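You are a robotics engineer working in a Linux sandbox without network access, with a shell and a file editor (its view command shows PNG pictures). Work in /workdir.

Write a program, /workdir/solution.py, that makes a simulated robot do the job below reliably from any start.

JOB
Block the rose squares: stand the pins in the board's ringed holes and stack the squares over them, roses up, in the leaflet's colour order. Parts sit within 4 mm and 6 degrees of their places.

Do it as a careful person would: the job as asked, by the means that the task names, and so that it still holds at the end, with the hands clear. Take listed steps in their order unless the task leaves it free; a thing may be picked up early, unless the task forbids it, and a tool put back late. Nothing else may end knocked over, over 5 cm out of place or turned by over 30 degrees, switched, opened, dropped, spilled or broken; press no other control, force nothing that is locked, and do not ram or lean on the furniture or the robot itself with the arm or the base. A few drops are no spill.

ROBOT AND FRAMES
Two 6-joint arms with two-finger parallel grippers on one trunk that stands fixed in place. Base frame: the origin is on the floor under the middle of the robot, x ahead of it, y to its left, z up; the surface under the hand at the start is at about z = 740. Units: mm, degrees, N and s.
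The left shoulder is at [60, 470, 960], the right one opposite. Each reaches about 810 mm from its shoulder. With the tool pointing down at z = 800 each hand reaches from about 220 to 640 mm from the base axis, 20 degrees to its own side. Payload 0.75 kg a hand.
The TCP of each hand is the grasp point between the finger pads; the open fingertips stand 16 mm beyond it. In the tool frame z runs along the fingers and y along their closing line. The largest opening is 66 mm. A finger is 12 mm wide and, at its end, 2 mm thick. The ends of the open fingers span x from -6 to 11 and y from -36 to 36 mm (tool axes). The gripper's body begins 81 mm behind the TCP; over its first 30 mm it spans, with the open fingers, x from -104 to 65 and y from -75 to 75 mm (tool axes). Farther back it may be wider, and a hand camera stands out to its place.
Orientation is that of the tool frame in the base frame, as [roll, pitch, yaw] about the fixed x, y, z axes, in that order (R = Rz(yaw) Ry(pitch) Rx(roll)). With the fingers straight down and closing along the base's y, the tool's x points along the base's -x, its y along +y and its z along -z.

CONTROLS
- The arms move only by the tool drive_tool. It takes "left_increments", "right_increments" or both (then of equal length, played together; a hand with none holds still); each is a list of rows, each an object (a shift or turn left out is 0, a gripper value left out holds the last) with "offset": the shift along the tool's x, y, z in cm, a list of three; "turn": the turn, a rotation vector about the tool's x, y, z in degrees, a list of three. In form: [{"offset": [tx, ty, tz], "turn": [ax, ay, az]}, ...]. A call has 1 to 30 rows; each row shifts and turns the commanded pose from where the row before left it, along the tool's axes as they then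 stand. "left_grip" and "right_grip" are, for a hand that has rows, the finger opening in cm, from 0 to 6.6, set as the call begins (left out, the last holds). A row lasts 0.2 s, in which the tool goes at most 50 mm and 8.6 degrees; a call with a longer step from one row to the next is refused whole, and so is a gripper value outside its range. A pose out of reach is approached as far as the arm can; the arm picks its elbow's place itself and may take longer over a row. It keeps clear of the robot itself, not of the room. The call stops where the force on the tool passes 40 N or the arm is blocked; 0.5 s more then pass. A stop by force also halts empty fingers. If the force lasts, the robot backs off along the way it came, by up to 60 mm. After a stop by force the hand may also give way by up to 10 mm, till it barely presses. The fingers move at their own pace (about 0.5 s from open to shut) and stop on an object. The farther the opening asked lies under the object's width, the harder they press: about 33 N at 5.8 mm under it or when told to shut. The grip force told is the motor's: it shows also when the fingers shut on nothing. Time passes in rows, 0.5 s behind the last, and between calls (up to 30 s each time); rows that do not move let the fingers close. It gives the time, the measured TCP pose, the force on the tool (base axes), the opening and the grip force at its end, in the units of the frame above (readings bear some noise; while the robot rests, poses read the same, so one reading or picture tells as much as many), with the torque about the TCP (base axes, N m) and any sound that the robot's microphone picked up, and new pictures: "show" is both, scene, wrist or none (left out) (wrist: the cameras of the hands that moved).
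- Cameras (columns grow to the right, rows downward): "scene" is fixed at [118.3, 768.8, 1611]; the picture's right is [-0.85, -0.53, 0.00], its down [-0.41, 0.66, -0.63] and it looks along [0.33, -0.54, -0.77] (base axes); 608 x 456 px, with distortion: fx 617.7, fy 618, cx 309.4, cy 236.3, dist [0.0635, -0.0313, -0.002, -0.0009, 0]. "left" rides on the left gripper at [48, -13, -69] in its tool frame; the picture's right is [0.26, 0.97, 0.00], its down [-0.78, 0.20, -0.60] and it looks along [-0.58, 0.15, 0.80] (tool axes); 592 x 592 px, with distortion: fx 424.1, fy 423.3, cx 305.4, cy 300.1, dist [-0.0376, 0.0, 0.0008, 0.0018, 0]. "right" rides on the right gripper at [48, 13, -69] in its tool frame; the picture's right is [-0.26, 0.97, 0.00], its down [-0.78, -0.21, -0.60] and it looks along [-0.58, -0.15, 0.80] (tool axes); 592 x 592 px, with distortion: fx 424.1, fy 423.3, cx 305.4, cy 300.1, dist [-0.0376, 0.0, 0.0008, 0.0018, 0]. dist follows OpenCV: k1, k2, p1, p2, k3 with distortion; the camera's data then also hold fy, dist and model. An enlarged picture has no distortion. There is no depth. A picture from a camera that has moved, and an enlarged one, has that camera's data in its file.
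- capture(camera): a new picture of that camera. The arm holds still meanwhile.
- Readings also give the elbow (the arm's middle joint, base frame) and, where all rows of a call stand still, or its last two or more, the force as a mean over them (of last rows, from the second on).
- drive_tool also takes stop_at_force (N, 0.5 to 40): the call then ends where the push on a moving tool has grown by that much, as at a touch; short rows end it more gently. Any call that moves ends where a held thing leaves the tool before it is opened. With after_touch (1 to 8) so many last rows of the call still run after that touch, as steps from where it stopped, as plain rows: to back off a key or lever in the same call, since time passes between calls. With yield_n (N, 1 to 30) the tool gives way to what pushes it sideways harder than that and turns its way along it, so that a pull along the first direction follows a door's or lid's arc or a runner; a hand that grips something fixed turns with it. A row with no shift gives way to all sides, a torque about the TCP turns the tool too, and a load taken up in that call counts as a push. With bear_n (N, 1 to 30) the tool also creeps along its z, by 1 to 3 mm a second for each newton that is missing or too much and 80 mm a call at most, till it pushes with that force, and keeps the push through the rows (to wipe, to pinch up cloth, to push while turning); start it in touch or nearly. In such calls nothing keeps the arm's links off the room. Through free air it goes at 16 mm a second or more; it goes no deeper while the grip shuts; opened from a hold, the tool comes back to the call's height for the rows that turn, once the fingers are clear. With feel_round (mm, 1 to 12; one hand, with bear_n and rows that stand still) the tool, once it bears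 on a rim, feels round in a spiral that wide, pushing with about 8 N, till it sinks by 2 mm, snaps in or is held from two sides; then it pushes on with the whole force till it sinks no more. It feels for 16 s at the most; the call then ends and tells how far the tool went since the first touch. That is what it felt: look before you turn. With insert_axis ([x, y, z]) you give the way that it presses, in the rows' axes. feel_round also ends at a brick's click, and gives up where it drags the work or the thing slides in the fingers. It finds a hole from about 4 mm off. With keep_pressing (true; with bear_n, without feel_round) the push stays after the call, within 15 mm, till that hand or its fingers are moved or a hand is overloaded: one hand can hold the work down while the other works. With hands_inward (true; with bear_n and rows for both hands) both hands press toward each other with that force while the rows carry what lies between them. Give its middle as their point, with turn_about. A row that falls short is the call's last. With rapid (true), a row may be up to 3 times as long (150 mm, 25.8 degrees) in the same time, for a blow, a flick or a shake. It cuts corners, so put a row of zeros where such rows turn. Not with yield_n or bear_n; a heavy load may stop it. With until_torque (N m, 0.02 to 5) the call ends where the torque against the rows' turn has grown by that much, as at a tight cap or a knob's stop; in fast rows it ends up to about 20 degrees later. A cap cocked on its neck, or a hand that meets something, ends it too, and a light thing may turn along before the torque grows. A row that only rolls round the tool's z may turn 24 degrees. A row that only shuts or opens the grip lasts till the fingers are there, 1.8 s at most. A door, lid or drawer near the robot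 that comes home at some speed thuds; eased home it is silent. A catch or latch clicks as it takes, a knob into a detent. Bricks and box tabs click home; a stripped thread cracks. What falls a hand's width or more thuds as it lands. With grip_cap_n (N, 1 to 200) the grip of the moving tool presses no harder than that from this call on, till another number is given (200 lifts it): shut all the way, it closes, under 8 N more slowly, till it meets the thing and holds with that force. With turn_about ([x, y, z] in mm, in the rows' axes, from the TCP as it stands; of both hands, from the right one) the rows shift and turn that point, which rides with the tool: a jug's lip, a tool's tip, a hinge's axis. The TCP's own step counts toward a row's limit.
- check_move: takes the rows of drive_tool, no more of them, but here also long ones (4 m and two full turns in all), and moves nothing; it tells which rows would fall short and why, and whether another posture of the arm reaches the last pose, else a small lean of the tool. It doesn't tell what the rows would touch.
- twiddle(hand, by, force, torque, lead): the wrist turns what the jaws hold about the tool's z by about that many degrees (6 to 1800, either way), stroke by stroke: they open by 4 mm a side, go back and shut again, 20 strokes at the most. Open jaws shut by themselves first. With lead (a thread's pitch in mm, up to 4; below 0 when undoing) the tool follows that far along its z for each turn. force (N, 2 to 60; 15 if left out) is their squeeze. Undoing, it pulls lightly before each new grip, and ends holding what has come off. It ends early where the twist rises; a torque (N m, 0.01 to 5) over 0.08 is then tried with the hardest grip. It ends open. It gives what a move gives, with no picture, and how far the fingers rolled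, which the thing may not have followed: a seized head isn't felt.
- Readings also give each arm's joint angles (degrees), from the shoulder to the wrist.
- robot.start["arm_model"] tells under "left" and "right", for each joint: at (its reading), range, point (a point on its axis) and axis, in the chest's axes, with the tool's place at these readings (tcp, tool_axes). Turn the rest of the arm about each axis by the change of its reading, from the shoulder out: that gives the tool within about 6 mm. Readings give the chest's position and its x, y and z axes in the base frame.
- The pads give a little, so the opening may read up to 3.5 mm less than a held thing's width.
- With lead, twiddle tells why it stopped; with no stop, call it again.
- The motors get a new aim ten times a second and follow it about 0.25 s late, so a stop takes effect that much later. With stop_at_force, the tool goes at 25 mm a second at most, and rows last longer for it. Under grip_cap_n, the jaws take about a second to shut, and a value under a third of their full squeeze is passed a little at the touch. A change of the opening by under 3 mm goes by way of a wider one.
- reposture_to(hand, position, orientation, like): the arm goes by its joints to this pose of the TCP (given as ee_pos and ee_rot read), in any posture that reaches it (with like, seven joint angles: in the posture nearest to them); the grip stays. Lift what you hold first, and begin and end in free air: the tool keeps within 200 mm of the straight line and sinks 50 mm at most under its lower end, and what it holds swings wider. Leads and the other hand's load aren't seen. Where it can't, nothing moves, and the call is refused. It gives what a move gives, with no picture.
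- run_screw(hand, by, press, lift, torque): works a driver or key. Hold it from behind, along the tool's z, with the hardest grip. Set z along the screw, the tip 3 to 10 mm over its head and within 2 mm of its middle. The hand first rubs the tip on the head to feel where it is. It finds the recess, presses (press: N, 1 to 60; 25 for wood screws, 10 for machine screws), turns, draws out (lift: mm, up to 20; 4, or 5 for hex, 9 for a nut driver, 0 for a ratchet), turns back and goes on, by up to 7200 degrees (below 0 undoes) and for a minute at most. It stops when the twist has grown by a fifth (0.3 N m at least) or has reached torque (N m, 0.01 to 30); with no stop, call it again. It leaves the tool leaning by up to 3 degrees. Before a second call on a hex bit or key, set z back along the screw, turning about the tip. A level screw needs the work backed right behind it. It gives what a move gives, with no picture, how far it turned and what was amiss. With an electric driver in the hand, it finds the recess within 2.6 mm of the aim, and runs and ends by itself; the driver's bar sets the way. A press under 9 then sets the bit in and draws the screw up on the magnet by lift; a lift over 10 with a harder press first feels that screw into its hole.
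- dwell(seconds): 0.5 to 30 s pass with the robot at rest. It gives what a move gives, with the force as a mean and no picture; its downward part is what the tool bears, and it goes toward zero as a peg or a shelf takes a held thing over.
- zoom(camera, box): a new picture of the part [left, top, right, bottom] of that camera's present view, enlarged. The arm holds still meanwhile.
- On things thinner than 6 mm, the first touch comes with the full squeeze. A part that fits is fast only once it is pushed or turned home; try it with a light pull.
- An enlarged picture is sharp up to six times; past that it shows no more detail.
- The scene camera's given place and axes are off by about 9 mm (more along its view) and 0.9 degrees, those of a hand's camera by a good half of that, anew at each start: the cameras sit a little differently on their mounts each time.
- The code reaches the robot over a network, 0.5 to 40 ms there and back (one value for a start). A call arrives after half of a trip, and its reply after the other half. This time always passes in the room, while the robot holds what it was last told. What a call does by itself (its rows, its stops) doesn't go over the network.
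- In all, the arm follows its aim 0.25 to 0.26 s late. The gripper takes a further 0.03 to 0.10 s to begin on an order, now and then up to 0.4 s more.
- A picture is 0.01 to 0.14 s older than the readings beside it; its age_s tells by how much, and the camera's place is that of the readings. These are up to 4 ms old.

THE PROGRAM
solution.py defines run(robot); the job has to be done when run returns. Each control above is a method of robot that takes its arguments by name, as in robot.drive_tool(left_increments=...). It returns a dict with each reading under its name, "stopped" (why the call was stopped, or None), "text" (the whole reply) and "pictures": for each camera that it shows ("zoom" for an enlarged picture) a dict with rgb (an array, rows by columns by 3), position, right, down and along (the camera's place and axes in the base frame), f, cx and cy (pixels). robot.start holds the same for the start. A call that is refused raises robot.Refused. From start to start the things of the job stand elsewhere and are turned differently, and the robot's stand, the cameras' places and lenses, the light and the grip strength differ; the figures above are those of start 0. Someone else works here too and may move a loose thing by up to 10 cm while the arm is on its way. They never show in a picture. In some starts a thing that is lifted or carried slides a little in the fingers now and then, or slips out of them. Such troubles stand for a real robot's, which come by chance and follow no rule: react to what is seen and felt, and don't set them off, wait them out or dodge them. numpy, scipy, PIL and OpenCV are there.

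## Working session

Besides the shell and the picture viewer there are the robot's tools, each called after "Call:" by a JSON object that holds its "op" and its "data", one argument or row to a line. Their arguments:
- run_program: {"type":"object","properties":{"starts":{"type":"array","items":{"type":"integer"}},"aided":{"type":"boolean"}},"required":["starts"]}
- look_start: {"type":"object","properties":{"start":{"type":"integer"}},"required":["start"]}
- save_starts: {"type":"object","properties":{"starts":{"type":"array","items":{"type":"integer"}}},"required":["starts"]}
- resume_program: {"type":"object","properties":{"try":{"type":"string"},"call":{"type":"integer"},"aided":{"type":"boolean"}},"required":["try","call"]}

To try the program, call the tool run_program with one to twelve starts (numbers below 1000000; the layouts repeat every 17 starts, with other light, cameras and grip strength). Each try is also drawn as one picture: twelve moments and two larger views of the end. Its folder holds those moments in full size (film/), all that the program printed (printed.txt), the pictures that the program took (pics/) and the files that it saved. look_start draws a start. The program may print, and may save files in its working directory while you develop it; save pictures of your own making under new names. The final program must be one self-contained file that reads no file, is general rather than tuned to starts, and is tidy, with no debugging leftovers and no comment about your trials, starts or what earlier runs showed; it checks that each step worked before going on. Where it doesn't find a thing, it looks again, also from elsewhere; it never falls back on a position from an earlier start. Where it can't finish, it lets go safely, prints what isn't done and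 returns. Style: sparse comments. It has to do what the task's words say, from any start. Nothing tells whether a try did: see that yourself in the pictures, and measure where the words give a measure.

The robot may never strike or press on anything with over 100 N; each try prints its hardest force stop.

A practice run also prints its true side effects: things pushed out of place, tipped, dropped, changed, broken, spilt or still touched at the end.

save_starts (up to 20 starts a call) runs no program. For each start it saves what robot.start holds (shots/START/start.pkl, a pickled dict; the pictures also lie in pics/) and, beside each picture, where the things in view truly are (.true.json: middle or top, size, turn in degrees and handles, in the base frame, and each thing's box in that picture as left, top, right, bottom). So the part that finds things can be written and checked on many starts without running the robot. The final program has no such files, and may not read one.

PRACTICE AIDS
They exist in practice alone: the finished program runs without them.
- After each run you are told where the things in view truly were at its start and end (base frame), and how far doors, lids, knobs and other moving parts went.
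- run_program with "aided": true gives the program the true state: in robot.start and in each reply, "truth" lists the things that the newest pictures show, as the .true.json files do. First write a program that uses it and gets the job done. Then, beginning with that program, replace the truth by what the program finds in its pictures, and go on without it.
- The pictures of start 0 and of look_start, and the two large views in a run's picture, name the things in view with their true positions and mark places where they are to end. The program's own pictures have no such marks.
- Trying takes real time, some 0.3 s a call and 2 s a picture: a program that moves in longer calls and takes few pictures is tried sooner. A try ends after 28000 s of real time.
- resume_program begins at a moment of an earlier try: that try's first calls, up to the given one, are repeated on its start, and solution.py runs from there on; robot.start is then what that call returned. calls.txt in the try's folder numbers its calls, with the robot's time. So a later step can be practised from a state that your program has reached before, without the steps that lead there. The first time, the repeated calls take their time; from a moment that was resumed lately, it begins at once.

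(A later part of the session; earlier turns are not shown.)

```bash
cd /workdir && cat src/d_pinview.py src/e_hand.py src/f_arm.py
```

```text
# ---------------------------------------------------------------- pins in pictures

@functools.lru_cache(8)
def grain(view):
    """The way the edges run, in doubled angles. Steel mirrors its surroundings, so faint edges count too."""
    smooth = cv2.GaussianBlur(np.log(view.rgb + 25), (0, 0), 1.0)
    slope = cv2.Sobel(smooth, -1, 1, 0) / 8 + 1j * cv2.Sobel(smooth, -1, 0, 1) / 8
    field = view.open * (slope ** 2).sum(2) / ((abs(slope) ** 2).sum(2) + 0.02 ** 2)
    return np.dstack([field.real, field.imag]).astype(np.float32)


def pin_scores(view, end, base, ends, bare):
    """How well a pin's pointed end and its shaft show, for each place of the end; with their shares in view."""
    axis = (end - base) / norm(end - base)
    ring = circle(36)[:, :2] @ np.linalg.svd(axis[None])[2][1:]
    rings = np.vstack([end + 1.2 * ring, end - 4.5 * axis + PIN_RADIUS * ring, base + PIN_RADIUS * ring])
    hull = cv2.convexHull(view.pixels(rings).astype(np.float32))[:, 0] @ [1, 1j]
    hull = np.r_[hull, hull[0]]
    lengths = np.r_[0, np.cumsum(abs(np.diff(hull)))]
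    outline = np.interp(np.linspace(0, lengths[-1], 300), lengths, hull)
    tangents = np.gradient(outline) / abs(np.gradient(outline))
    near, far = view.pixels(np.array([end, base])) @ [1, 1j]
    outward, scale = (near - far) / abs(near - far), view.K[0, 0] / norm(end - view.eye)
    beyond = near + scale * outward * (np.arange(3, 8)[:, None] + [-2.5j, 2.5j]).ravel()
    points, normals = np.r_[outline, beyond], -np.r_[tangents, np.full(len(beyond), outward)] ** 2
    back, index = ((near - points) / (near - far)).real, np.arange(len(points))
    cap = (back < 2.5 * scale / abs(near - far)) & (index < len(outline))
    shaft = ~cap & (back < bare) & (index < len(outline)) & (index % 3 == 0)
    weights = np.c_[cap / cap.sum() - 0.04 * (index >= len(outline)), shaft / max(shaft.sum(), 1)]
    weights *= sample(view.open, np.dstack([points.real, points.imag])).T
    used = weights.any(1)
    if not used.any():
        return np.zeros((len(ends), 2)), np.zeros(2)
    places = points[used] + np.outer(view.pixels(ends) @ [1, 1j] - near, 1 - back[used])
    found = sample(grain(view), np.dstack([places.real, places.imag]))
    return (found[..., 0] * normals[used].real + found[..., 1] * normals[used].imag) @ weights[used], \
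        np.maximum(weights, 0).sum(0)


def find_pin(views, end, base, reach, bare=1.0):
    """Search for a pin's free end at its height, across and along the line of sight: its place, or None."""
    across, along = (np.arange(-r, r + 0.01, 0.2) for r in reach)
    axes = turn([0, 0, bearing(views[0].pose[:3, 2] + views[0].pose[:3, 1])]).T
    ends, best = end + np.stack(np.meshgrid(along, across, [0]), -1).reshape(-1, 3) @ axes, (0.72, None)
    for play in (0, -1.2, 1.2):
        parts = [pin_scores(view, end, base + play * axes[1], ends, bare) for view in views]
        scores, shares = (sum(part) for part in zip(*parts))
        i = scores.sum(1).argmax()
        cap, shaft = scores[i] / np.maximum(shares, 0.4)
        if min(cap, shaft) > 0.25 and cap + shaft > best[0]:
            best = (cap + shaft, ends[i])
    return best[1]


STATIONS = np.array([(s, 1 / 13) for s in range(-36, 37, 6)] + [(s, -0.08) for s in (-52, -46, 46, 52)])


@functools.lru_cache(8)
def shades(view):
    smooth = cv2.GaussianBlur(view.rgb, (0, 0), 0.7)
    return np.dstack([np.log(smooth.mean(2) + 20), 1.5 * chroma(smooth)[..., 1], grain(view)])


def stripe_scores(view, pins):
    """How well a whole pin shows, given its middle and its axis: as a smooth grey stripe unlike both its flanks."""
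    T, (along, weights) = inverse(view.pose), STATIONS.T
    middles, axes = carry(T, pins[:, 0]), pins[:, 1] @ T[:3, :3].T
    line = view.project(middles[:, None] + along[:, None] * axes[:, None]) @ [1, 1j]
    way = np.exp(1j * np.angle(line[:, -1:] - line[:, :1]))
    places = [line + aside * 1j * way * view.K[0, 0] / middles[:, 2:] for aside in (-5, -1.8, 0, 1.8, 5)]
    found = np.array([sample(shades(view), np.dstack([at.real, at.imag])) for at in places]).view(np.complex64)
    (left, *own, right), ways = found[..., 0], found[1:4:2, ..., 1]
    ridge = np.minimum(abs(own - left) + abs(own - right) - 1.3 * abs(left - right), 0.5).mean(0) / 0.5
    smooth, grey = -(ways.mean(0) * way.conj() ** 2).real, np.clip(1.3 - 0.7 * abs(own[1].imag), 0.4, 1)
    return (np.maximum(ridge, 0) * np.clip(2 * smooth, 0, 1) * grey) @ weights


def unrest(pins, blocks):
    """How far each pin is from resting with both its halves on the table or on blocks."""
    points = pins[:, :1] + np.linspace(-40, 40, 10)[:, None] * pins[:, 1:]
    over = np.any([(abs(carry(inverse(block.pose), points)[..., :2]) < block.half).all(-1) for block in blocks], 0)
    return abs((points[..., 2] - PIN_RADIUS - TABLE - DECK * over).reshape(-1, 2, 5).min(2)).sum(1)


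def stripes(view, around):
    """The likeliest places of a level pin near a point, in one picture."""
    grid, found, kept = np.mgrid[-150:151:15, -150:151:2, 0:1].reshape(3, -1).T, [], []
    for yaw in range(0, 180, 4):
        R = turn([0, 0, yaw])
        pins = np.stack(np.broadcast_arrays([*around[:2], TABLE + 15] + grid @ R.T, R[:, 0]), 1)
        scores = stripe_scores(view, pins)
        found += [(scores[i], pins[i]) for i in np.argsort(scores)[-6:]]
    for _, pin in sorted(found, key=lambda option: -option[0]):
        if all(norm(np.cross(pin[0] - other[0], other[1])) > 8 or abs(pin[1] @ other[1]) < 0.9 for other in kept):
            kept.append(pin)
    return kept[:6]


def loose_pins(views, around, blocks):
    """Climb from the stripes in each picture to pins that all agree on: each with its score, its middle and axis."""
    noise = np.random.default_rng(0).normal
    for view in views:
        for pin in stripes(view, around):
            for depth, size in ((14, 1), (10, 1), (6, 1), (4, 0.7), (2, 0.5), (1, 0.3)):
                ends = pin[0] + np.outer([-0.5, 0.5], PIN_LENGTH * pin[1])
                ends = ends + depth * noise(size=(1500, 2, 1)) * unit(ends - view.eye) + size * noise(size=(1500, 2, 3))
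                axes = unit(ends[:, 1] - ends[:, 0])
                pins = np.vstack([[pin], np.stack([ends.mean(1) + depth / 2 * noise(size=(1500, 1)) * axes, axes], 1)])
                scores = np.mean([stripe_scores(each, pins) for each in views], 0)
                scores -= 0.2 * np.tanh(unrest(pins, blocks) / 20)
                pin = pins[scores.argmax()]
            yield scores.max(), pin


def rooted_pin(views, mouth):
    """The best pin that sticks in a hole, upright or not, by the two pictures that show it worst."""
    axes = unit(np.mgrid[-0.8:0.8:0.02, -0.8:0.8:0.02, 1:2].reshape(3, -1).T)
    pins = np.stack([mouth + (PIN_LENGTH / 2 - 5) * axes, axes], 1)
    scores = np.sort([stripe_scores(view, pins) for view in views], 0)[:2].sum(0)
    return scores.max(), pins[scores.argmax()]


# ---------------------------------------------------------------- the hand's shape

# Sections of a finger: z, its span in x, and its span in y beyond half the opening.
FINGER = np.array([[-76, -21, 19, 0, 27], [-60, -21, 19, 7, 27], [-50, -30, 26, 7, 26], [-38, -26, 18, 5.7, 24],
                   [0, -9, 11, 1.7, 9], [16, -3.5, 8.6, 0, 2]])
BODY = np.array([[[-22, -75, -95], [19, 75, -73]], [[-36, -75, -115], [30, 75, -90]],
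                 [[43, -23, -94], [64, -7, -72]], [[19, -23, -92], [43, -7, -82]],
                 [[-110, -25, -138], [-36, 25, -92]]], float)


def shell(low, high, spacing):
    """Points on the faces of a box; a flat box gives its outline."""
    low, high = np.asarray(low, float), np.asarray(high, float)
    axes = [np.linspace(a, b, int(np.ceil((b - a) / spacing)) + 1) for a, b in zip(low, high)]
    points = np.stack(np.meshgrid(*axes), -1).reshape(-1, 3)
    return points[(((points == low) | (points == high)) & (high > low)).any(1)]


def finger_shell():
    rings = []
    for z in np.arange(16, -77, -4):
        x0, x1, y0, y1 = (np.interp(z, FINGER[:, 0], column) for column in FINGER.T[1:])
        rings.append(shell([x0, y0, z], [x1, y1, z], 5))
    return np.vstack(rings)


FINGER_SHELL = finger_shell()
BODY_SHELL = np.vstack([shell(*box, 7) for box in BODY])


def hand_shell(side, opening):
    finger = FINGER_SHELL + [0, opening / 2, 0]
    return np.vstack([finger, finger * [1, -1, 1], BODY_SHELL * [1, 1 if side == "left" else -1, 1]])


def clearance(points, pins, slabs):
    """The least gap from points to upright pins, given by their tops, and to things lying on the table."""
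    points, gap = points[points[:, 2] < PIN_TOP + 20], 20.0
    if not len(points):
        return gap
    for top in pins:
        away = points - top
        away[:, 2] = np.maximum(away[:, 2], 0)
        gap = min(gap, np.sqrt(np.einsum("ij,ij->i", away, away).min()) - PIN_RADIUS)
    for slab in slabs:
        local = carry(inverse(slab.pose), points)
        gap = min(gap, np.maximum((abs(local[:, :2]) - slab.half).max(1), local[:, 2] - slab.thickness).min())
    return gap


def headroom(points, pins, margin):
    """How far points may sink before they come within a margin of upright pins."""
    room = np.inf
    for top in pins:
        near = np.square(points[:, :2] - top[:2]).sum(1) < (PIN_RADIUS + margin) ** 2
        room = min(room, points[near, 2].min(initial=np.inf) - top[2] - margin)
    return room


def fingertips(views):
    """Pixels of the open fingers' inner corners, from pictures with differing backgrounds."""
    value = cv2.GaussianBlur(np.median([view.rgb.max(2) for view in views], 0), (0, 0), 0.8)
    dark = value < 0.45 * np.median(value[:150]) + 0.55 * np.percentile(value, 12)
    _, labels, stats, middles = cv2.connectedComponentsWithStats(dark.astype(np.uint8))
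    pixels = []
    for side in (-1, 1):
        label = 1 + np.argmax(stats[1:, 4] * (side * (middles[1:, 0] - value.shape[1] / 2) > 0))
        y, x = np.nonzero(labels == label)
        outermost = np.argsort(side * x + y)[:3]
        pixels.append([x[outermost].mean() - 0.7 * side, y[outermost].mean() - 0.7])
    return np.array(pixels)


# ---------------------------------------------------------------- the arms

LINKS = np.array([[0, 0, 0], [60, 0, 300], [0, 0, 200], [0, 0, 99.7], [0, 0, 104.7], [0, 0, 95.0]])
SIX = [0, 1, 3, 4, 5, 6]
TCP = np.zeros(3)
OPEN = 66.0
CRUISE = PIN_TOP + 65
TIP_CORNERS = np.array([[8.6, -OPEN / 2, 16], [8.6, OPEN / 2, 16]])
# Degrees by which a joint's command leads it: per millimetre of the hand's lever, and against its friction.
SAG = np.array([0, 0.00273, 0.00135, 0.0025, 0.0025, 0])
DRAG, DRAG_BY_LEVER = np.array([0.14, 0.485, 0.32, 0.1, 0.15, 0.12]), np.array([0, 0.0014, 0, 0, 0, 0])


class Arm:
    """One arm. Poses are true ones: the readings corrected by the calibrated joint offsets."""

    def __init__(self, robot, side):
        self.robot, self.side, self.lens = robot, side, View(robot.start["pictures"][side])
        self.white = white_of(self.lens.rgb)
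        model = robot.start["arm_model"][side]
        self.shoulder = np.add(robot.start["chest position"], model["point"][1])
        spin = [0, 0, np.sign(model["axis"][0][2])]
        self.axes = np.array([spin, [0, 1, 0], [0, 1, 0], spin, [0, 1, 0], spin])
        self.limits = np.array(model["range"])[SIX] + [[6, -6], [6, -1.5], [6, -6], [6, -6], [6, -6], [6, -6]]
        self.offsets, self.shift, self.trim = np.zeros(6), np.zeros(3), np.zeros((2, 6))
        self.take(robot.start)
        self.mount = self.told_mount = inverse(self.tool) @ self.lens.pose
        self.command, self.unreached, self.shut = None, [], False

    def chain(self, q):
        R, p, axes, points = np.eye(3), self.shoulder, [], []
        for axis, link, angle in zip(self.axes, LINKS, q):
            axes.append(R @ axis)
            points.append(p)
            R = R @ turn(axis * angle)
            p = p + R @ link
        return pose(R, p), np.array(axes), np.array(points)

    def forward(self, q):
        return self.chain(q)[0]

    def wrist(self, T):
        return T[:3, 3] - LINKS[4:, 2].sum() * T[:3, 2] - self.shoulder

    def posture(self, T):
        """Joint angles for a pose, with the elbow up and the forearm rolled least; None if out of reach."""
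        upper, fore = norm(LINKS[1]), LINKS[2, 2] + LINKS[3, 2]
        wrist = self.wrist(T)
        span, sign = norm(wrist), self.axes[0, 2]
        if not 170 < span < upper + fore - 7:
            return None
        crook = np.degrees(np.arctan2(LINKS[1, 0], LINKS[1, 2]))
        rise = np.degrees(np.arccos((upper ** 2 + span ** 2 - fore ** 2) / (2 * upper * span)))
        bend = 180 - np.degrees(np.arccos((upper ** 2 + fore ** 2 - span ** 2) / (2 * upper * fore)))
        slope = lean_of(wrist) - rise
        frame = turn([0, 0, bearing(wrist)]) @ turn([0, slope + bend, 0])
        z = frame.T @ T[:3, 2]
        roll = wrap(bearing(z), 180) if norm(z[:2]) > 1e-6 else 0.0
        frame = frame @ turn([0, 0, roll])
        z = frame.T @ T[:3, 2]
        pitch = bearing([z[2], z[0]])
        twist = bearing((frame @ turn([0, pitch, 0])).T @ T[:3, 0])
        q = np.array([sign * bearing(wrist), slope - crook, bend + crook, sign * roll, pitch, sign * twist])
        return q if np.all((q - self.offsets > self.limits[:, 0]) & (q - self.offsets < self.limits[:, 1])) else None

    def strain(self, T, flex=1):
        """How awkward a pose is: near full stretch, with the forearm rolled far, or the wrist not bent one way."""
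        q = self.posture(T)
        if q is None:
            return np.inf
        roll, pitch = abs(q[3]), flex * (q[4] - self.offsets[4])
        if pitch < 10 and roll > 3:
            return np.inf
        stretch = max(0, (norm(self.wrist(T)) - 570) / 6, q[1] - self.offsets[1] - self.limits[1, 1] + 4)
        return stretch + roll / 15 + max(0, 15 - pitch) / 5 + abs(q[5]) / 60 + 20 * self.missed(T)

    def missed(self, T):
        return sum(norm(T[:3, 3] - U[:3, 3]) < 30 and norm(turn_of(inverse(U) @ T)) < 12 for U in self.unreached)

    def radial(self, point):
        return bearing(point - self.shoulder)

    def solve(self, T, q, about=TCP, loose=False):
        """Joint angles near q that bring a point of the tool, and its axes, to those of T.

        If loose, the turn about the vertical gives way where it would cost a roll of the forearm.
        """
        q, goal, roll = np.array(q, float), carry(T, about), q[3]
        weights = np.array([3, 3, 0.2 if loose else 3])
        for _ in range(30):
            F, axes, points = self.chain(q)
            point = carry(F, about)
            J = np.vstack([np.radians(np.cross(axes, point - points).T), (weights * axes).T, 0.15 * np.eye(6)[3]])
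            error = np.r_[goal - point, weights * turn_of(T[:3, :3] @ F[:3, :3].T), 0.15 * (roll - q[3])]
            step = np.linalg.solve(J.T @ J + 0.02 * np.eye(6), J.T @ error)
            q += step / max(1, abs(step).max() / 12)
            if abs(step).max() < 0.003:
                break
        return q

    def take(self, reply):
        R = Rotation.from_euler("xyz", reply[self.side + "_ee_rot"], degrees=True).as_matrix()
        angles = np.array(reply[self.side + "_joint angles"])[SIX]
        self.q_read = self.solve(pose(R, reply[self.side + "_ee_pos"] + self.shift), angles)
        self.width, self.stopped, self.at_rest = reply[self.side + "_gripper_width"], reply["stopped"], False

    @property
    def q(self):
        return self.q_read + self.offsets

    @property
    def tool(self):
        return self.forward(self.q)

    @property
    def loaded(self):
        return self.shut and self.width > 0.6

    def look(self):
        """A picture taken at rest."""
        if not self.at_rest:
            self.take(self.robot.dwell(seconds=0.5))
            self.at_rest = True
        view = View(self.robot.capture(camera=self.side)["pictures"][self.side], self.white)
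        view.pose, view.q_read = self.tool @ self.mount, self.q_read
        for side in (-1, 1):
            view.cover(carry(self.tool, (FINGER_SHELL + [0, self.width / 2, 0]) * [1, side, 1])[FINGER_SHELL[:, 2] > -62])
        return view

    def aim(self, q, way=0):
        """The command that holds a posture, or brings the joints to it moving the given way."""
        T, axes, points = self.chain(q)
        lever = -np.einsum("ij,ij->i", np.cross(carry(T, [0, 0, -110]) - points, UP), axes)
        return q - self.offsets - SAG * lever + self.trim[0] + way * (DRAG + DRAG_BY_LEVER * abs(lever) + self.trim[1])

    def swing(self, q, halvings=2):
        """Go by the joints, through free air and without dipping. This also makes the commanded pose known."""
        if q is None:
            raise Trouble(f"a place is out of the {self.side} arm's reach")
        middle = self.forward((self.q + q) / 2)
        dip = min(self.tool[2, 3], self.forward(q)[2, 3]) - middle[2, 3]
        if dip > 15 and halvings:
            for goal in (self.solve(shifted(middle, dip * UP), (self.q + q) / 2), q):
                self.swing(goal, halvings - 1)
            return
        aim = self.aim(q, np.sign(q - self.q) * (abs(q - self.q) > 0.3))
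        T = shifted(self.forward(aim), -self.shift)
        angles = Rotation.from_matrix(T[:3, :3]).as_euler("xyz", degrees=True)
        try:
            self.take(self.robot.reposture_to(hand=self.side, position=T[:3, 3].tolist(), orientation=angles.tolist(),
                                              like=np.insert(aim, 2, 0).tolist()))
            self.command = self.aim(self.q) if self.stopped else aim
        except self.robot.Refused:
            if self.loaded:
                self.drive([self.aim(each) for each in np.linspace(self.q, q, int(abs(q - self.q).max() / 4) + 2)])
            if norm((self.tool - self.forward(q))[:3, 3]) > 25 or not self.loaded:
                self.unreached.append(self.forward(q))
                raise Trouble(f"the {self.side} arm found no way") from None

    def drive(self, aims, grip=None, **options):
        """Play a list of commanded joint angles; tells whether they ran to the end."""
        rows, T = [], self.forward(self.command)
        for aim in aims:
            begin, end = T, self.forward(aim)
            step = inverse(begin) @ end
            parts = int(max(norm(step[:3, 3]) / 48, norm(turn_of(step)) / 8.2)) + 1
            for i in range(parts):
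                step = inverse(T) @ blend(begin, end, (i + 1) / parts)
                rows.append({"offset": (step[:3, 3] / 10).tolist(), "turn": turn_of(step).tolist()})
                T = T @ step
        if grip is not None:
            options[self.side + "_grip"], self.shut = grip / 10, grip == 0
        for first in range(0, len(rows), 30):
            self.take(self.robot.drive_tool(**{self.side + "_increments": rows[first:first + 30]}, **options))
            if self.stopped:
                self.command = self.aim(self.q)
                return False
        self.command = aims[-1]
        return True

    def move(self, T, step=25.0, about=TCP, loose=False, free=True, **options):
        """Go in a straight line, leading each joint by its friction; in free air, learn the leads."""
        q = last = first = self.q
        begin, end = self.tool, self.forward(self.solve(T, q, about, loose))
        count = int(max(norm(end[:3, 3] - begin[:3, 3]) / step, norm(turn_of(inverse(begin) @ end)) / 6)) + 1
        aims, way = [], np.zeros(6)
        for i in range(count):
            q = self.solve(blend(begin, end, (i + 1) / count), q, about)
            moving = abs(q - last) > 0.03
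            way, last = np.where(moving, np.sign(q - last), way), np.where(moving, q, last)
            aims += [self.aim(first, way)] * (i == 0) + [self.aim(q, way)]
        done = self.drive(aims + [aims[-1], self.aim(q)], **options)
        if done and free:
            error = np.clip(self.q - q, -0.5, 0.5) * (abs(self.q - first) > 0.1) * abs(way)
            self.trim = np.clip(self.trim - 0.1 * np.array([error, error * way]), [[-1.5], [-0.3]], [[1.5], [1]])
        return done

    def settle(self, T, within, about=TCP, **how):
        """Move to a pose and correct the miss."""
        miss = 0
        for slack in (0, 0, 0, 0, 0.3, 0.6, 1, 2, 3, 4):
            self.move(T, about=about, **how)
            error = carry(self.tool, about) - carry(T, about)
            twist = 0 if how.get("loose") else norm(turn_of(inverse(T) @ self.tool))
            last, miss = miss, max(norm(error[:2]), abs(error[2]) / 1.5, twist)
            if miss < within + slack:
                return
            if min(last, miss) > 7:
                break
        self.unreached.append(T)
        raise Trouble(f"the {self.side} hand did not get to its place")

    def rise(self, by, **how):
        return self.move(shifted(self.tool, by * UP), loose=True, **how)

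    def withdraw(self):
        if self.tool[2, 3] < CRUISE - 25:
            self.rise(CRUISE - self.tool[2, 3])

    def travel(self, q):
        """Go to a posture over the tops of the pins."""
        self.withdraw()
        self.swing(q)

    def grip(self, opening, **options):
        self.drive([self.aim(self.q)] * 4, grip=opening, **options)

    def row_of(self, points):
        """The picture's row for points in the tool's frame."""
        return self.lens.project(carry(inverse(self.mount), points))[..., 1]

    def vantage(self, target, distance, swerve, tilt=0):
        """A posture from which the camera sees a point, a little above the fingers in its picture."""
        sight = self.mount @ [0, -0.26 * distance, 0.966 * distance, 1]
        for lean in range(int(tilt), 65, 3):
            R = hand_axes(self.radial(target) + swerve, lean)
            T = pose(R, target - R @ sight[:3])
            T[2, 3] = max(T[2, 3], PIN_TOP + 45)
            row = self.row_of(carry(inverse(T), target))
            if self.posture(T) is not None and norm(self.wrist(T)) < 585 and row > 100 and not self.missed(T):
                return self.posture(T)
        return None

    def align(self, seen, known):
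        """Move this arm's frame so that a thing seen at one pose lies at the other."""
        angle = wrap(yaw_of(known) - yaw_of(seen))
        shift = known[:3, 3] - self.shoulder - turn([0, 0, angle]) @ (seen[:3, 3] - self.shoulder)
        self.offsets[0] += angle * self.axes[0, 2]
        self.shoulder, self.shift = self.shoulder + shift, self.shift + shift

    def forget(self):
        self.offsets, self.mount = np.zeros(6), self.told_mount

    def calibrate(self, sightings, board, tips=None):
        """Fit the joint offsets, the camera's mount and the board's pose to its holes and to the fingertips."""
        spread = np.r_[0.3, 1, 1, 3, 3, 3, 6, 6, 6, 0.6, 0.6, 0.6, 50, 50, 2, 10]
        board = flat_pose(*board[:2, 3], TABLE, yaw_of(board))

        def unpack(x):
            return x[:6], self.told_mount @ nudge(x[6:12]), shifted(board, x[12:15]) @ flat_pose(0, 0, 0, x[15])

        def misses(T, points, pixels):
            local, lens = carry(T, points), self.lens
            return ((lens.project(local) - pixels) * local[:, 2:] / lens.K[0, 0]).ravel()

        def misfit(x):
            offsets, mount, place = unpack(x)
            parts = [0.3 * x / spread]
            for view, points, pixels in sightings:
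                T = inverse(self.forward(view.q_read + offsets) @ mount) @ place
                parts.append(misses(T, points, pixels) * 3 / len(points) ** 0.5)
            if tips is not None:
                parts.append(1.5 * misses(inverse(mount), TIP_CORNERS, tips))
            return np.concatenate(parts)

        fit = least_squares(misfit, np.zeros(16), x_scale=spread, max_nfev=30)
        self.offsets, self.mount, board = unpack(fit.x)
        return board, norm(fit.fun[16:]) / 3 / len(sightings) ** 0.5
```

```bash
cd /workdir && cat src/g_job.py src/h_pins.py
```

```text
# ---------------------------------------------------------------- the workplace

ON_TABLE, ANYHOW = (10, 10, 2, 0.5, 0.5, 10), (10, 10, 15, 12, 12, 10)
# A stand is the camera's distance, and the hand's swerve and tilt.
STANDS = {"left": [(330, 0, 0), (260, -40, 0), (260, 40, 0), (220, 0, 30), (200, 0, 5), (220, 35, 20), (220, -35, 20)],
          "right": [(380, 0, 0), (330, -30, 0), (330, 30, 0), (300, 0, 35), (420, 0, 20)]}
LOOKOUTS = np.array([[400, 220], [620, 150], [400, 480], [620, 480], [400, -10], [400, -220], [620, -170]], float)


class Bench:
    """The arms and what is known of the things on the table, in the left arm's frame."""

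    def __init__(self, robot):
        self.left, self.right = Arm(robot, "left"), Arm(robot, "right")
        scene = robot.start["pictures"]["scene"]
        self.scene = View(scene, white_of(scene["rgb"]))
        self.board, self.holder, self.squares = make_board(), make_holder(), leaflet_order()
        self.stocked, self.standing, self.stacked = list(SLOTS), [], []

    def pin_tops(self):
        return [carry(block.pose, hole + STANDING * UP)
                for block, holes in ((self.holder, self.stocked), (self.board, self.standing)) for hole in holes]

    def neighbours(self, thing):
        return [square for square in self.squares if square is not thing and square not in self.stacked]

    def park(self, arm):
        point = arm.shoulder + [260, 0, 70]
        q = arm.posture(hand_at(point, arm.radial(point), 0, TCP))
        if abs(q - arm.q).max() > 6 or arm.command is None:
            arm.travel(q)

    def clear_hands(self):
        for arm in (self.right, self.left):
            self.park(arm)

    def make_way(self, arm):
        self.park(self.right if arm is self.left else self.left)

    def view_from(self, arm, q):
        self.make_way(arm)
        arm.travel(q)
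        if arm.width < OPEN - 5:
            arm.grip(OPEN)
        return arm.look()

    def views_of(self, point, stands, arm=None):
        """Pictures of a point from some distances and sides, by this arm if it gets there."""
        arms = sorted((each for each in (self.left, self.right) if not each.loaded),
                      key=lambda each: (each is not arm, norm(point - each.shoulder) - 120 * (each is self.left)))
        for stand in stands:
            for each in arms:
                q = each.vantage(point, *stand)
                if q is not None:
                    view = self.view_from(each, q)
                    view.field = point, (0.8 * stand[0], 0.8 * stand[0])
                    yield view
                    break

    def sweep(self, near, stands=((430, 0), (340, 25), (340, -25))):
        """Pictures of the whole table, beginning near a point."""
        for stand, (x, y) in itertools.product(stands, sorted(LOOKOUTS, key=lambda at: norm(at - near[:2]))):
            yield from self.views_of(np.array([x, y, TABLE]), [stand], self.left if y > 0 else self.right)

    def calibrate(self, arm, board):
        sightings, views = [], []
        for stand in STANDS[arm.side]:
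            q = arm.vantage(carry(board, DECK * UP), *stand)
            if q is None:
                continue
            views.append(self.view_from(arm, q))
            found = find_bare_board(views[-1], self.board, board)
            if found:
                sightings.append((views[-1], *found[1:]))
                board, _ = arm.calibrate(sightings, found[0])
        if len(sightings) >= 3:
            board, error = arm.calibrate(sightings, board, fingertips(views))
            if error < 1.5:
                return board
        arm.forget()
        raise Trouble("the board did not show clearly")

    def prepare(self):
        """Calibrate both arms on the board and find everything else."""
        self.clear_hands()
        self.scene.field = (500, 100), (300, 500)
        for view in itertools.chain([self.scene] * (self.board.pose is None), self.sweep(LOOKOUTS[1])):
            score, self.board.pose = self.board.spot(view, *view.field)
            if score > 0.45:
                break
        board = self.board.pose = self.calibrate(self.left, self.board.pose)
        seen = self.calibrate(self.right, board)
        self.find_board()
        if norm((self.board.pose - board)[:2, 3]) > 6:
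            raise Trouble("the board was moved")
        self.right.align(seen, board)
        missing = [self.holder] + self.squares
        for view in self.sweep(LOOKOUTS[5]):
            missing = [thing for thing in missing if not self.notice(view, thing)]
            if not missing:
                break
        else:
            raise Trouble(f"the {missing[0].name} was not found")
        prints = [carry(thing.pose, corners(*thing.half)) for thing in [self.board, self.holder] + self.squares]
        self.ground = cv2.convexHull(np.vstack(prints)[:, :2].astype(np.float32))

    def notice(self, view, thing, astray=False):
        """Note a thing's pose if a picture shows it flat on the table or, if astray, lying anyhow."""
        T = None
        if astray:
            T = thing.fit(view, itertools.chain([thing.pose], thing.glimpses(view)), ANYHOW, (10, 6, 3, 2), 0.55)
        if T is None or is_flat(T) or T[2, 3] < TABLE - 12:
            score, guess = thing.spot(view, *view.field)
            T = thing.fit(view, [guess], ON_TABLE, (8, 4, 2), 0.55) if score > 0.2 else None
            T = None if T is None else levelled(T)
        face = 0 if T is None else thing.face(view, T)
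        if not face:
            return False
        turned = 0 if thing.pose is None else yaw_of(thing.pose) - yaw_of(T)
        thing.pose, thing.upset = T @ flat_pose(0, 0, 0, thing.period * round(turned / thing.period)), face < 0
        if astray and not thing.lies_well() and thing.height() < 8:
            ray = T[:3, 3] - view.eye
            thing.pose = shifted(thing.pose, -thing.height() * ray / ray[2])
        return True

    def find(self, thing, arm=None):
        """Look closely where a thing was; failing that, search the table. Gives the picture that shows it."""
        astray, size = thing in self.squares, 330 if thing is self.board else 210
        clues = (view for view in self.sweep(thing.pose[:3, 3]) if self.notice(view, thing, astray))
        for _ in itertools.chain([None], clues):
            for stand in (size, 0), (size + 70, 30), (size + 70, -30), (size, 0):
                point = carry(thing.pose, thing.thickness * UP)
                for view in self.views_of(point, [stand], arm):
                    if self.notice(view, thing, astray) and norm((thing.pose[:3, 3] - point)[:2]) < 60:
                        return view
        raise Trouble(f"the {thing.name} was not found")

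    def back(self):
        """The x beyond which the leaflet may lean."""
        return carry(self.board.pose, corners(*self.board.half))[:, 0].max() + 15

    def gap(self, points, others=()):
        """The room between points and the pins and blocks; given other things, also those and the leaflet."""
        return min(clearance(points, self.pin_tops(), [self.board, self.holder, *others]),
                   (self.back() + 0.3 * (points[:, 2] - TABLE) - points[:, 0]).min() if others else np.inf)

    def places(self, arm, thing, free, reserved=None):
        """Places on the table for a thing, near the left arm if may be, with the squares that lie in the way."""
        others, found = self.neighbours(thing), []
        grid = np.mgrid[200:self.board.pose[0, 3] + 60:10, -400:600:10].reshape(2, -1).T
        grid = grid[[cv2.pointPolygonTest(self.ground, point.tolist(), True) > thing.half[0] - 8 for point in grid]]
        own, left = (norm(grid - each.shoulder[:2], 1) for each in (arm, self.left))
        effort = (np.maximum(own - 600, 0) / 10 + np.maximum(left - 580, 0) / 8 + np.maximum(400 - left, 0) / 12
                  + norm(grid - thing.pose[:2, 3], 1) / 150 + 20 * (grid[:, 0] > self.board.pose[0, 3]))
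        for yaw in range(0, 90, 15):
            gap = np.min([block.gaps(thing.half, grid, yaw) for block in (self.board, self.holder, reserved) if block], 0)
            gaps = np.array([other.gaps(thing.half, grid, yaw) for other in others]).reshape(len(others), len(grid))
            blocked = gaps < 9
            gap = np.minimum(gap, np.where(blocked, 20, gaps).min(0, initial=20))
            cost = effort + (20 - gap) / 3 + 12 * blocked.sum(0)
            fit = (gap > 9) & (own > 280) & (own < 720) & (blocked.sum(0) == 0 if free else left < 700)
            found += [(cost[i], flat_pose(*grid[i], TABLE, yaw), list(itertools.compress(others, blocked[:, i])))
                      for i in np.nonzero(fit)[0]]
        return sorted(found, key=lambda option: option[0])

    def find_board(self):
        self.follow_board(self.find(self.board))

    def follow_board(self, view):
        found = trim_board(view, self.board.pose)
        if found is not None:
            self.board.pose = found
        return found is not None


# ---------------------------------------------------------------- the pins

PIN_PAD, LOW_PAD = np.array([2.5, 0, 8.0]), np.array([-2.0, 0, 13.5])
PIN_OPENING, LOW_OPENING = 20.0, 14.0
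UNFIT = 30.0
SWERVES = (0, -10, 10, -20, 20, -30, 30, -45, 45)
TRIES = np.array([[0, 0, 0], [0, 0, 0], [1, 0, 0], [-1, 0, 0], [0, 1, 0], [0, -1, 0]])


class PinSetter:
    """Stands the pins with the left hand. The held pin runs from pad to tip, both in the tool's frame."""

    def __init__(self, bench):
        self.bench, self.arm, self.shell = bench, bench.left, hand_shell("left", PIN_OPENING)
        self.pad = self.tip = self.slot = self.heading = None
        self.dropped, self.mishaps = [], 0

    @property
    def tilt(self):
        return bearing((self.tip - self.pad)[[2, 0]])

    @property
    def tip_shows(self):
        return self.arm.row_of(self.tip) > 14

    def hold(self, pad, tilt, length):
        self.pad, self.tip = pad, pad + length * turn([0, tilt, 0])[:, 2]

    def length_in_view(self, tilt):
        """How far a pin may stand out of the fingers for the camera to see its tip."""
        lengths = np.arange(73, 25, -1)
        return lengths[np.argmax(self.arm.row_of(PIN_PAD + np.outer(lengths, turn([0, tilt, 0])[:, 2])) > 35)]

    def best_hand(self, point, tilt, pins):
        """The easiest pose of the hand at a point among upright pins: its cost, and the pose."""
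        best = (np.inf, None)
        for swerve in SWERVES:
            T = hand_at(point, self.arm.radial(point) + swerve, tilt, PIN_PAD)
            strain = max(self.arm.strain(T), self.arm.strain(shifted(T, 85 * UP)))
            if strain < best[0]:
                gap = clearance(carry(T, self.shell), pins, [self.bench.board, self.bench.holder])
                best = first([best, (strain + max(0, 9 - gap, 17 - 3 * gap), T)])
        return best

    def hand_over(self, hole, tilt, length):
        point = carry(self.bench.board.pose, hole) + (length - HOLE_DEPTH) * UP
        return self.best_hand(point, tilt, self.bench.pin_tops())

    def plan(self, hole):
        """Choose a pin, the hand's tilt, how far above the pin's foot to hold it, and the hand's pose."""
        tops, options = self.bench.pin_tops(), [(np.inf,)]
        nearest = sorted(range(len(self.bench.stocked)), key=lambda i: norm(tops[i] - self.arm.shoulder))[:3]
        for blind, tilt in itertools.product((False, True), range(20, 62, 4)):
            length = min(73, 43 / np.sin(np.radians(tilt))) if blind else self.length_in_view(tilt)
            cost = self.hand_over(hole, tilt, length)[0] + tilt / 12 + 8 * blind
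            for rank, i in enumerate(nearest if cost < first(options)[0] else []):
                more, T = self.best_hand(tops[i] - (PIN_LENGTH - length) * UP, tilt, tops[:i] + tops[i + 1:])
                options.append((cost + more + rank, i, tilt, length, T))
        if first(options)[0] == np.inf:
            raise Trouble("a pin or its hole is out of reach")
        return first(options)[1:]

    def pick(self, hole):
        arm, bench = self.arm, self.bench
        bench.find(bench.holder, arm)
        i, tilt, length, T = self.plan(hole)
        block, self.slot = bench.holder, bench.stocked[i]
        foot = carry(block.pose, self.slot - HOLE_DEPTH * UP)
        top, above = foot + PIN_LENGTH * UP, (PIN_LENGTH - length) * UP
        arm.move(shifted(T, above + 45 * UP), step=40)
        arm.settle(shifted(T, above + 22 * UP), 2.0, grip=PIN_OPENING)
        found = find_pin([arm.look()], top, foot + HOLE_DEPTH * UP, (9, 9))
        if found is None:
            arm.unreached.append(T)
            raise Trouble("a pin was not seen in its block")
        # A pin drawn askew jams and lifts the block: take it as it leans, and stand it upright first.
        lean = np.degrees(np.cross(UP, found - top) @ T[:3, 1] / PIN_LENGTH)
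        leaning = pivoted(T, foot, lean * T[:3, 1])
        arm.move(shifted(T, found - top + above + 6 * UP), step=12)
        arm.settle(leaning, 1.5, PIN_PAD, step=8)
        arm.grip(0)
        if arm.width < 2:
            raise Trouble("the fingers missed a pin")
        length = carry(arm.tool, PIN_PAD)[2] - foot[2]
        upright = arm.tool @ inverse(leaning) @ T
        arm.move(upright, step=3, free=False)
        arm.move(shifted(upright, 28 * UP), step=5, free=False)
        view = arm.look()
        stayed, lifted = (block.match(view, shifted(block.pose, z * UP)) for z in (0, 24))
        if lifted > max(stayed, 0.3):
            arm.move(upright, step=5, free=False)
            raise Trouble("a pin jammed in its block")
        bench.stocked.pop(i)
        self.hold(PIN_PAD, tilt, length)
        arm.rise(75)

    def check_hold(self):
        if self.arm.width < 2:
            raise Trouble("a pin slipped out of the fingers")

    def over(self, hole, height, aside=0):
        """The hand's pose with the held pin upright and its tip at a height over a hole."""
        return hand_at(carry(self.bench.board.pose, hole + aside) + height * UP, self.heading, self.tilt, self.tip)

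    def measure(self, hole):
        """Find the hole and the pin's tip, the tip against two backgrounds."""
        arm, bench, views, tilt = self.arm, self.bench, [], self.tilt
        for height in (48, 32):
            arm.settle(self.over(hole, height), 2.5, self.tip, loose=True)
            self.check_hold()
            views.append(arm.look())
            bench.follow_board(views[-1])
        if not self.tip_shows:
            return
        views[0].pose, length = views[1].pose, norm(self.tip - self.pad)
        for swung in (0, -16, 16, -32, 32):
            tip = self.pad + length * turn([0, tilt + swung, 0])[:, 2]
            found = find_pin(views, carry(arm.tool, tip), carry(arm.tool, self.pad), (3, 12))
            if found is not None:
                self.tip = carry(inverse(arm.tool), found)
                break
        if found is None or abs(self.tilt - tilt) > 12:
            raise Trouble("a pin has turned in the fingers")

    def insert(self, hole):
        arm, bench = self.arm, self.bench
        self.check_hold()
        _, hand = self.hand_over(hole, self.tilt, norm(self.tip - self.pad))
        if hand is None:
            raise Trouble("a hole is out of reach")
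        self.heading = heading_of(hand)
        if self.mishaps or self.pad is LOW_PAD:
            arm.travel(arm.posture(shifted(hand, 140 * UP)))
        arm.move(self.over(hole, STANDING + 15), step=35, about=self.tip, loose=True)
        for aside in 1.3 * TRIES:
            self.measure(hole)
            arm.settle(self.over(hole, 5), 1.5, self.tip, loose=True)
            view = arm.look()
            bench.follow_board(view)
            if self.tip_shows and not rings_seen(view, bench.board.pose, hole[None]):
                raise Trouble("the ringed hole is not where it was")
            arm.settle(self.over(hole, 4, aside), 1.0, self.tip, loose=True)
            self.check_hold()
            for goal in (7, 13, 19):
                arm.move(self.over(hole, -goal, aside * (goal < 10)), 3, self.tip, loose=True, free=False)
                depth = (carry(bench.board.pose, hole) - carry(arm.tool, self.tip))[2]
                if depth < goal - 4.5:
                    break
            if depth > 11:
                arm.grip(PIN_OPENING)
                arm.move(self.over(hole, 16), 12, self.tip, loose=True)
                if not self.stands(bench.board, hole, arm.look()):
                    raise Trouble("a pin does not stand in its hole")
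                return
            # The tip has met the board, which tells how far the pin stands out.
            self.hold(self.pad, self.tilt, norm(self.tip - self.pad) - depth)
            arm.move(self.over(hole, 12), 6, self.tip, loose=True)
        raise Trouble("a pin did not go into its hole")

    def stands(self, block, hole, view=None):
        """Whether a pin stands in a hole, by this picture or else by two from other sides."""
        mouth = carry(block.pose, hole)
        others = self.bench.views_of(mouth + 25 * UP, [(190, 25), (190, -25)], self.arm)
        return any(find_pin([view], mouth + STANDING * UP, mouth, (6, 6)) is not None
                   for view in itertools.chain([view] if view else [], others))

    def seek(self, hole, near):
        """Search for a dropped pin, by pictures from three sides: its middle and its axis, or None."""
        bench = self.bench
        mouths = carry(bench.board.pose, hole), carry(bench.holder.pose, self.slot)
        for point in [near, (mouths[0] + mouths[1]) / 2, *mouths, *(near + 130 * circle(6))]:
            for _ in range(3):
                point = np.r_[point[:2], TABLE + 15]
                views = list(bench.views_of(point, [(260, 45), (260, 0, 25), (260, -45)], self.arm))
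                for view, top in itertools.product(views, bench.pin_tops()):
                    view.cover(top + np.vstack([3 * circle(6), 3 * circle(6) - STANDING * UP]))
                found = list(loose_pins(views, point, [bench.board, bench.holder]))
                found += [rooted_pin(views, mouth) for mouth in mouths if len(views) > 2]
                cost, pin = first([(0, None)] + [(-score, pin) for score, pin in found if pin[0, 0] < bench.back() - 15
                                                 and not any(square.has_band(*pin) for square in bench.squares)])
                if -cost < 0.35:
                    break
                if norm((pin[0] - point)[:2]) < 40:
                    if -cost > 0.4 and len(views) > 2 or -cost > 0.55 and len(views) > 1:
                        return pin
                    break
                point = pin[0]
        return None

    def gathering(self, pin, hole):
        """The best way to take a loose pin, so that it can be stood if may be: cost, tilt, length and the hand's pose."""
        options, shell = [(np.inf,)], hand_shell("left", LOW_OPENING)
        grasps = [(tilt, self.length_in_view(tilt) - less) for tilt, less in ((40, 2), (52, 2), (58, 2), (58, 12))]
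        for tilt, length in grasps + [(75, 42), (75, 20), (90, 42), (90, 14), (110, 42), (125, 42)]:
            cost = tilt / 12 + (min(self.hand_over(hole, tilt, length)[0], UNFIT) if tilt < 60 else UNFIT)
            for axis, swerve, skew in itertools.product((pin[1], -pin[1]), (0, 180), (0, -12, 12)):
                heading = bearing(axis) + swerve
                lean = tilt + bearing([-axis[2], axis @ turn([0, 0, heading])[:, 0]])
                T = hand_at(pin[0] + (PIN_LENGTH / 2 - length) * axis, heading + skew, lean, LOW_PAD)
                strain = max(self.arm.strain(T), self.arm.strain(shifted(T, 110 * UP)))
                if strain < np.inf and -45 < lean < 65:
                    points = carry(T, shell[shell[:, 2] < 5])
                    gap = min(self.bench.gap(points, self.bench.squares), points[:, 2].min() - TABLE)
                    if gap > 0:
                        options.append((cost + strain + abs(skew) / 4 + 2 * max(0, 5 - gap), tilt, length, T))
        return first(options)

    def gather(self, hole):
        """Take up a dropped pin, unless it has fallen into a hole or is better left till the block is empty."""
        arm, bench = self.arm, self.bench
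        pin = self.seek(hole, self.dropped[-1])
        if pin is None and bench.stocked:
            return
        if pin is None:
            raise Trouble("a dropped pin was not found")
        self.dropped[-1] = pin[0]
        for block, mouth, filled in (bench.board, hole, bench.standing), (bench.holder, self.slot, bench.stocked):
            if abs(pin[1, 2]) > 0.98 and self.stands(block, mouth):
                filled.append(mouth)
                self.dropped.pop()
                return
        cost, *way = self.gathering(pin, hole)
        if cost > UNFIT and bench.stocked and bench.gap(pin[:1]) < 20 and bench.board.gaps(np.zeros(2), pin[:1, :2], 0) > 25:
            return
        if not way:
            raise Trouble("there is no way to take up a dropped pin")
        tilt, length, T = way
        arm.travel(arm.posture(shifted(T, 110 * UP)))
        arm.settle(shifted(T, 70 * UP), 2.0, grip=LOW_OPENING)
        arm.settle(shifted(T, 7 * UP), 1.5, LOW_PAD, step=10)
        arm.move(shifted(T, -2 * UP), 2, LOW_PAD, free=False)
        arm.grip(0)
        if arm.width < 2:
            arm.unreached.append(T)
            raise Trouble("the fingers missed a pin")
        self.dropped.pop()
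        self.hold(LOW_PAD, tilt, length)
        arm.move(shifted(T, 20 * UP), 4, LOW_PAD, free=False)
        self.check_hold()
        found = find_pin([arm.look()], *carry(arm.tool, [self.tip, self.pad]), (3, 12))
        if found is not None and abs(pin[1, 2]) < 0.3:
            self.hold(LOW_PAD, tilt, norm(found - carry(arm.tool, LOW_PAD)))
        arm.rise(150)
        if self.hand_over(hole, tilt, length)[0] > UNFIT or tilt > 60:
            self.let_go()
            raise Trouble("a pin could not be taken so as to stand it")

    def let_go(self):
        """Lay a held pin on a free place, as level as the hand can, where it is easy to take again."""
        arm, bench, options = self.arm, self.bench, [(np.inf, None)]
        if self.tip is None or not arm.loaded:
            return
        points, middle = np.vstack([self.shell, self.tip]), self.tip - PIN_LENGTH / 2 * unit(self.tip - self.pad)
        places = {tuple(place[:3, 3]) for _, place, _ in bench.places(arm, make_place((30, 30), arm.tool), True)}
        places = sorted((np.array(at) for at in places if at[0] > 290), key=lambda at: norm(at - arm.shoulder))
        for place, swerve, limit in itertools.product(places[:160:4], SWERVES[:5], (-38, -10)):
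            T, again = (hand_at(place, arm.radial(place) + swerve, lean, middle) for lean in (max(self.tilt - 90, limit), -38))
            T = shifted(T, (TABLE + 2 - carry(T, points)[:, 2].min()) * UP)
            cost = min(arm.strain(again), UNFIT) + max(arm.strain(T), arm.strain(shifted(T, 130 * UP))) + limit / 5
            if cost < first(options)[0]:
                gap = min(bench.gap(carry(hand, points), bench.squares) for hand in (T, again))
                options.append((cost + (20 - gap) / 2 if gap > 3 else np.inf, T))
        T = first(options)[1]
        if T is not None:
            arm.withdraw()
            arm.swing(arm.posture(shifted(T, 130 * UP)))
            arm.move(T, step=12)
            arm.grip(PIN_OPENING)

    def stand(self, hole):
        bench, count = self.bench, len(self.bench.standing)
        if self.tip is None and self.dropped:
            self.gather(hole)
        if len(bench.standing) == count:
            if self.tip is None:
                self.pick(hole)
            self.insert(hole)
            bench.standing.append(hole)
        self.tip, self.mishaps = None, 0

    def recover(self):
        arm = self.arm
        if self.tip is None and arm.shut:
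            arm.grip(PIN_OPENING)
        arm.withdraw()
        self.mishaps += self.tip is not None
        if self.mishaps > 1:
            self.let_go()
        if self.tip is not None and not arm.loaded:
            self.dropped.append(arm.tool[:3, 3])
            self.tip, self.mishaps = None, 0
        self.bench.find_board()
```

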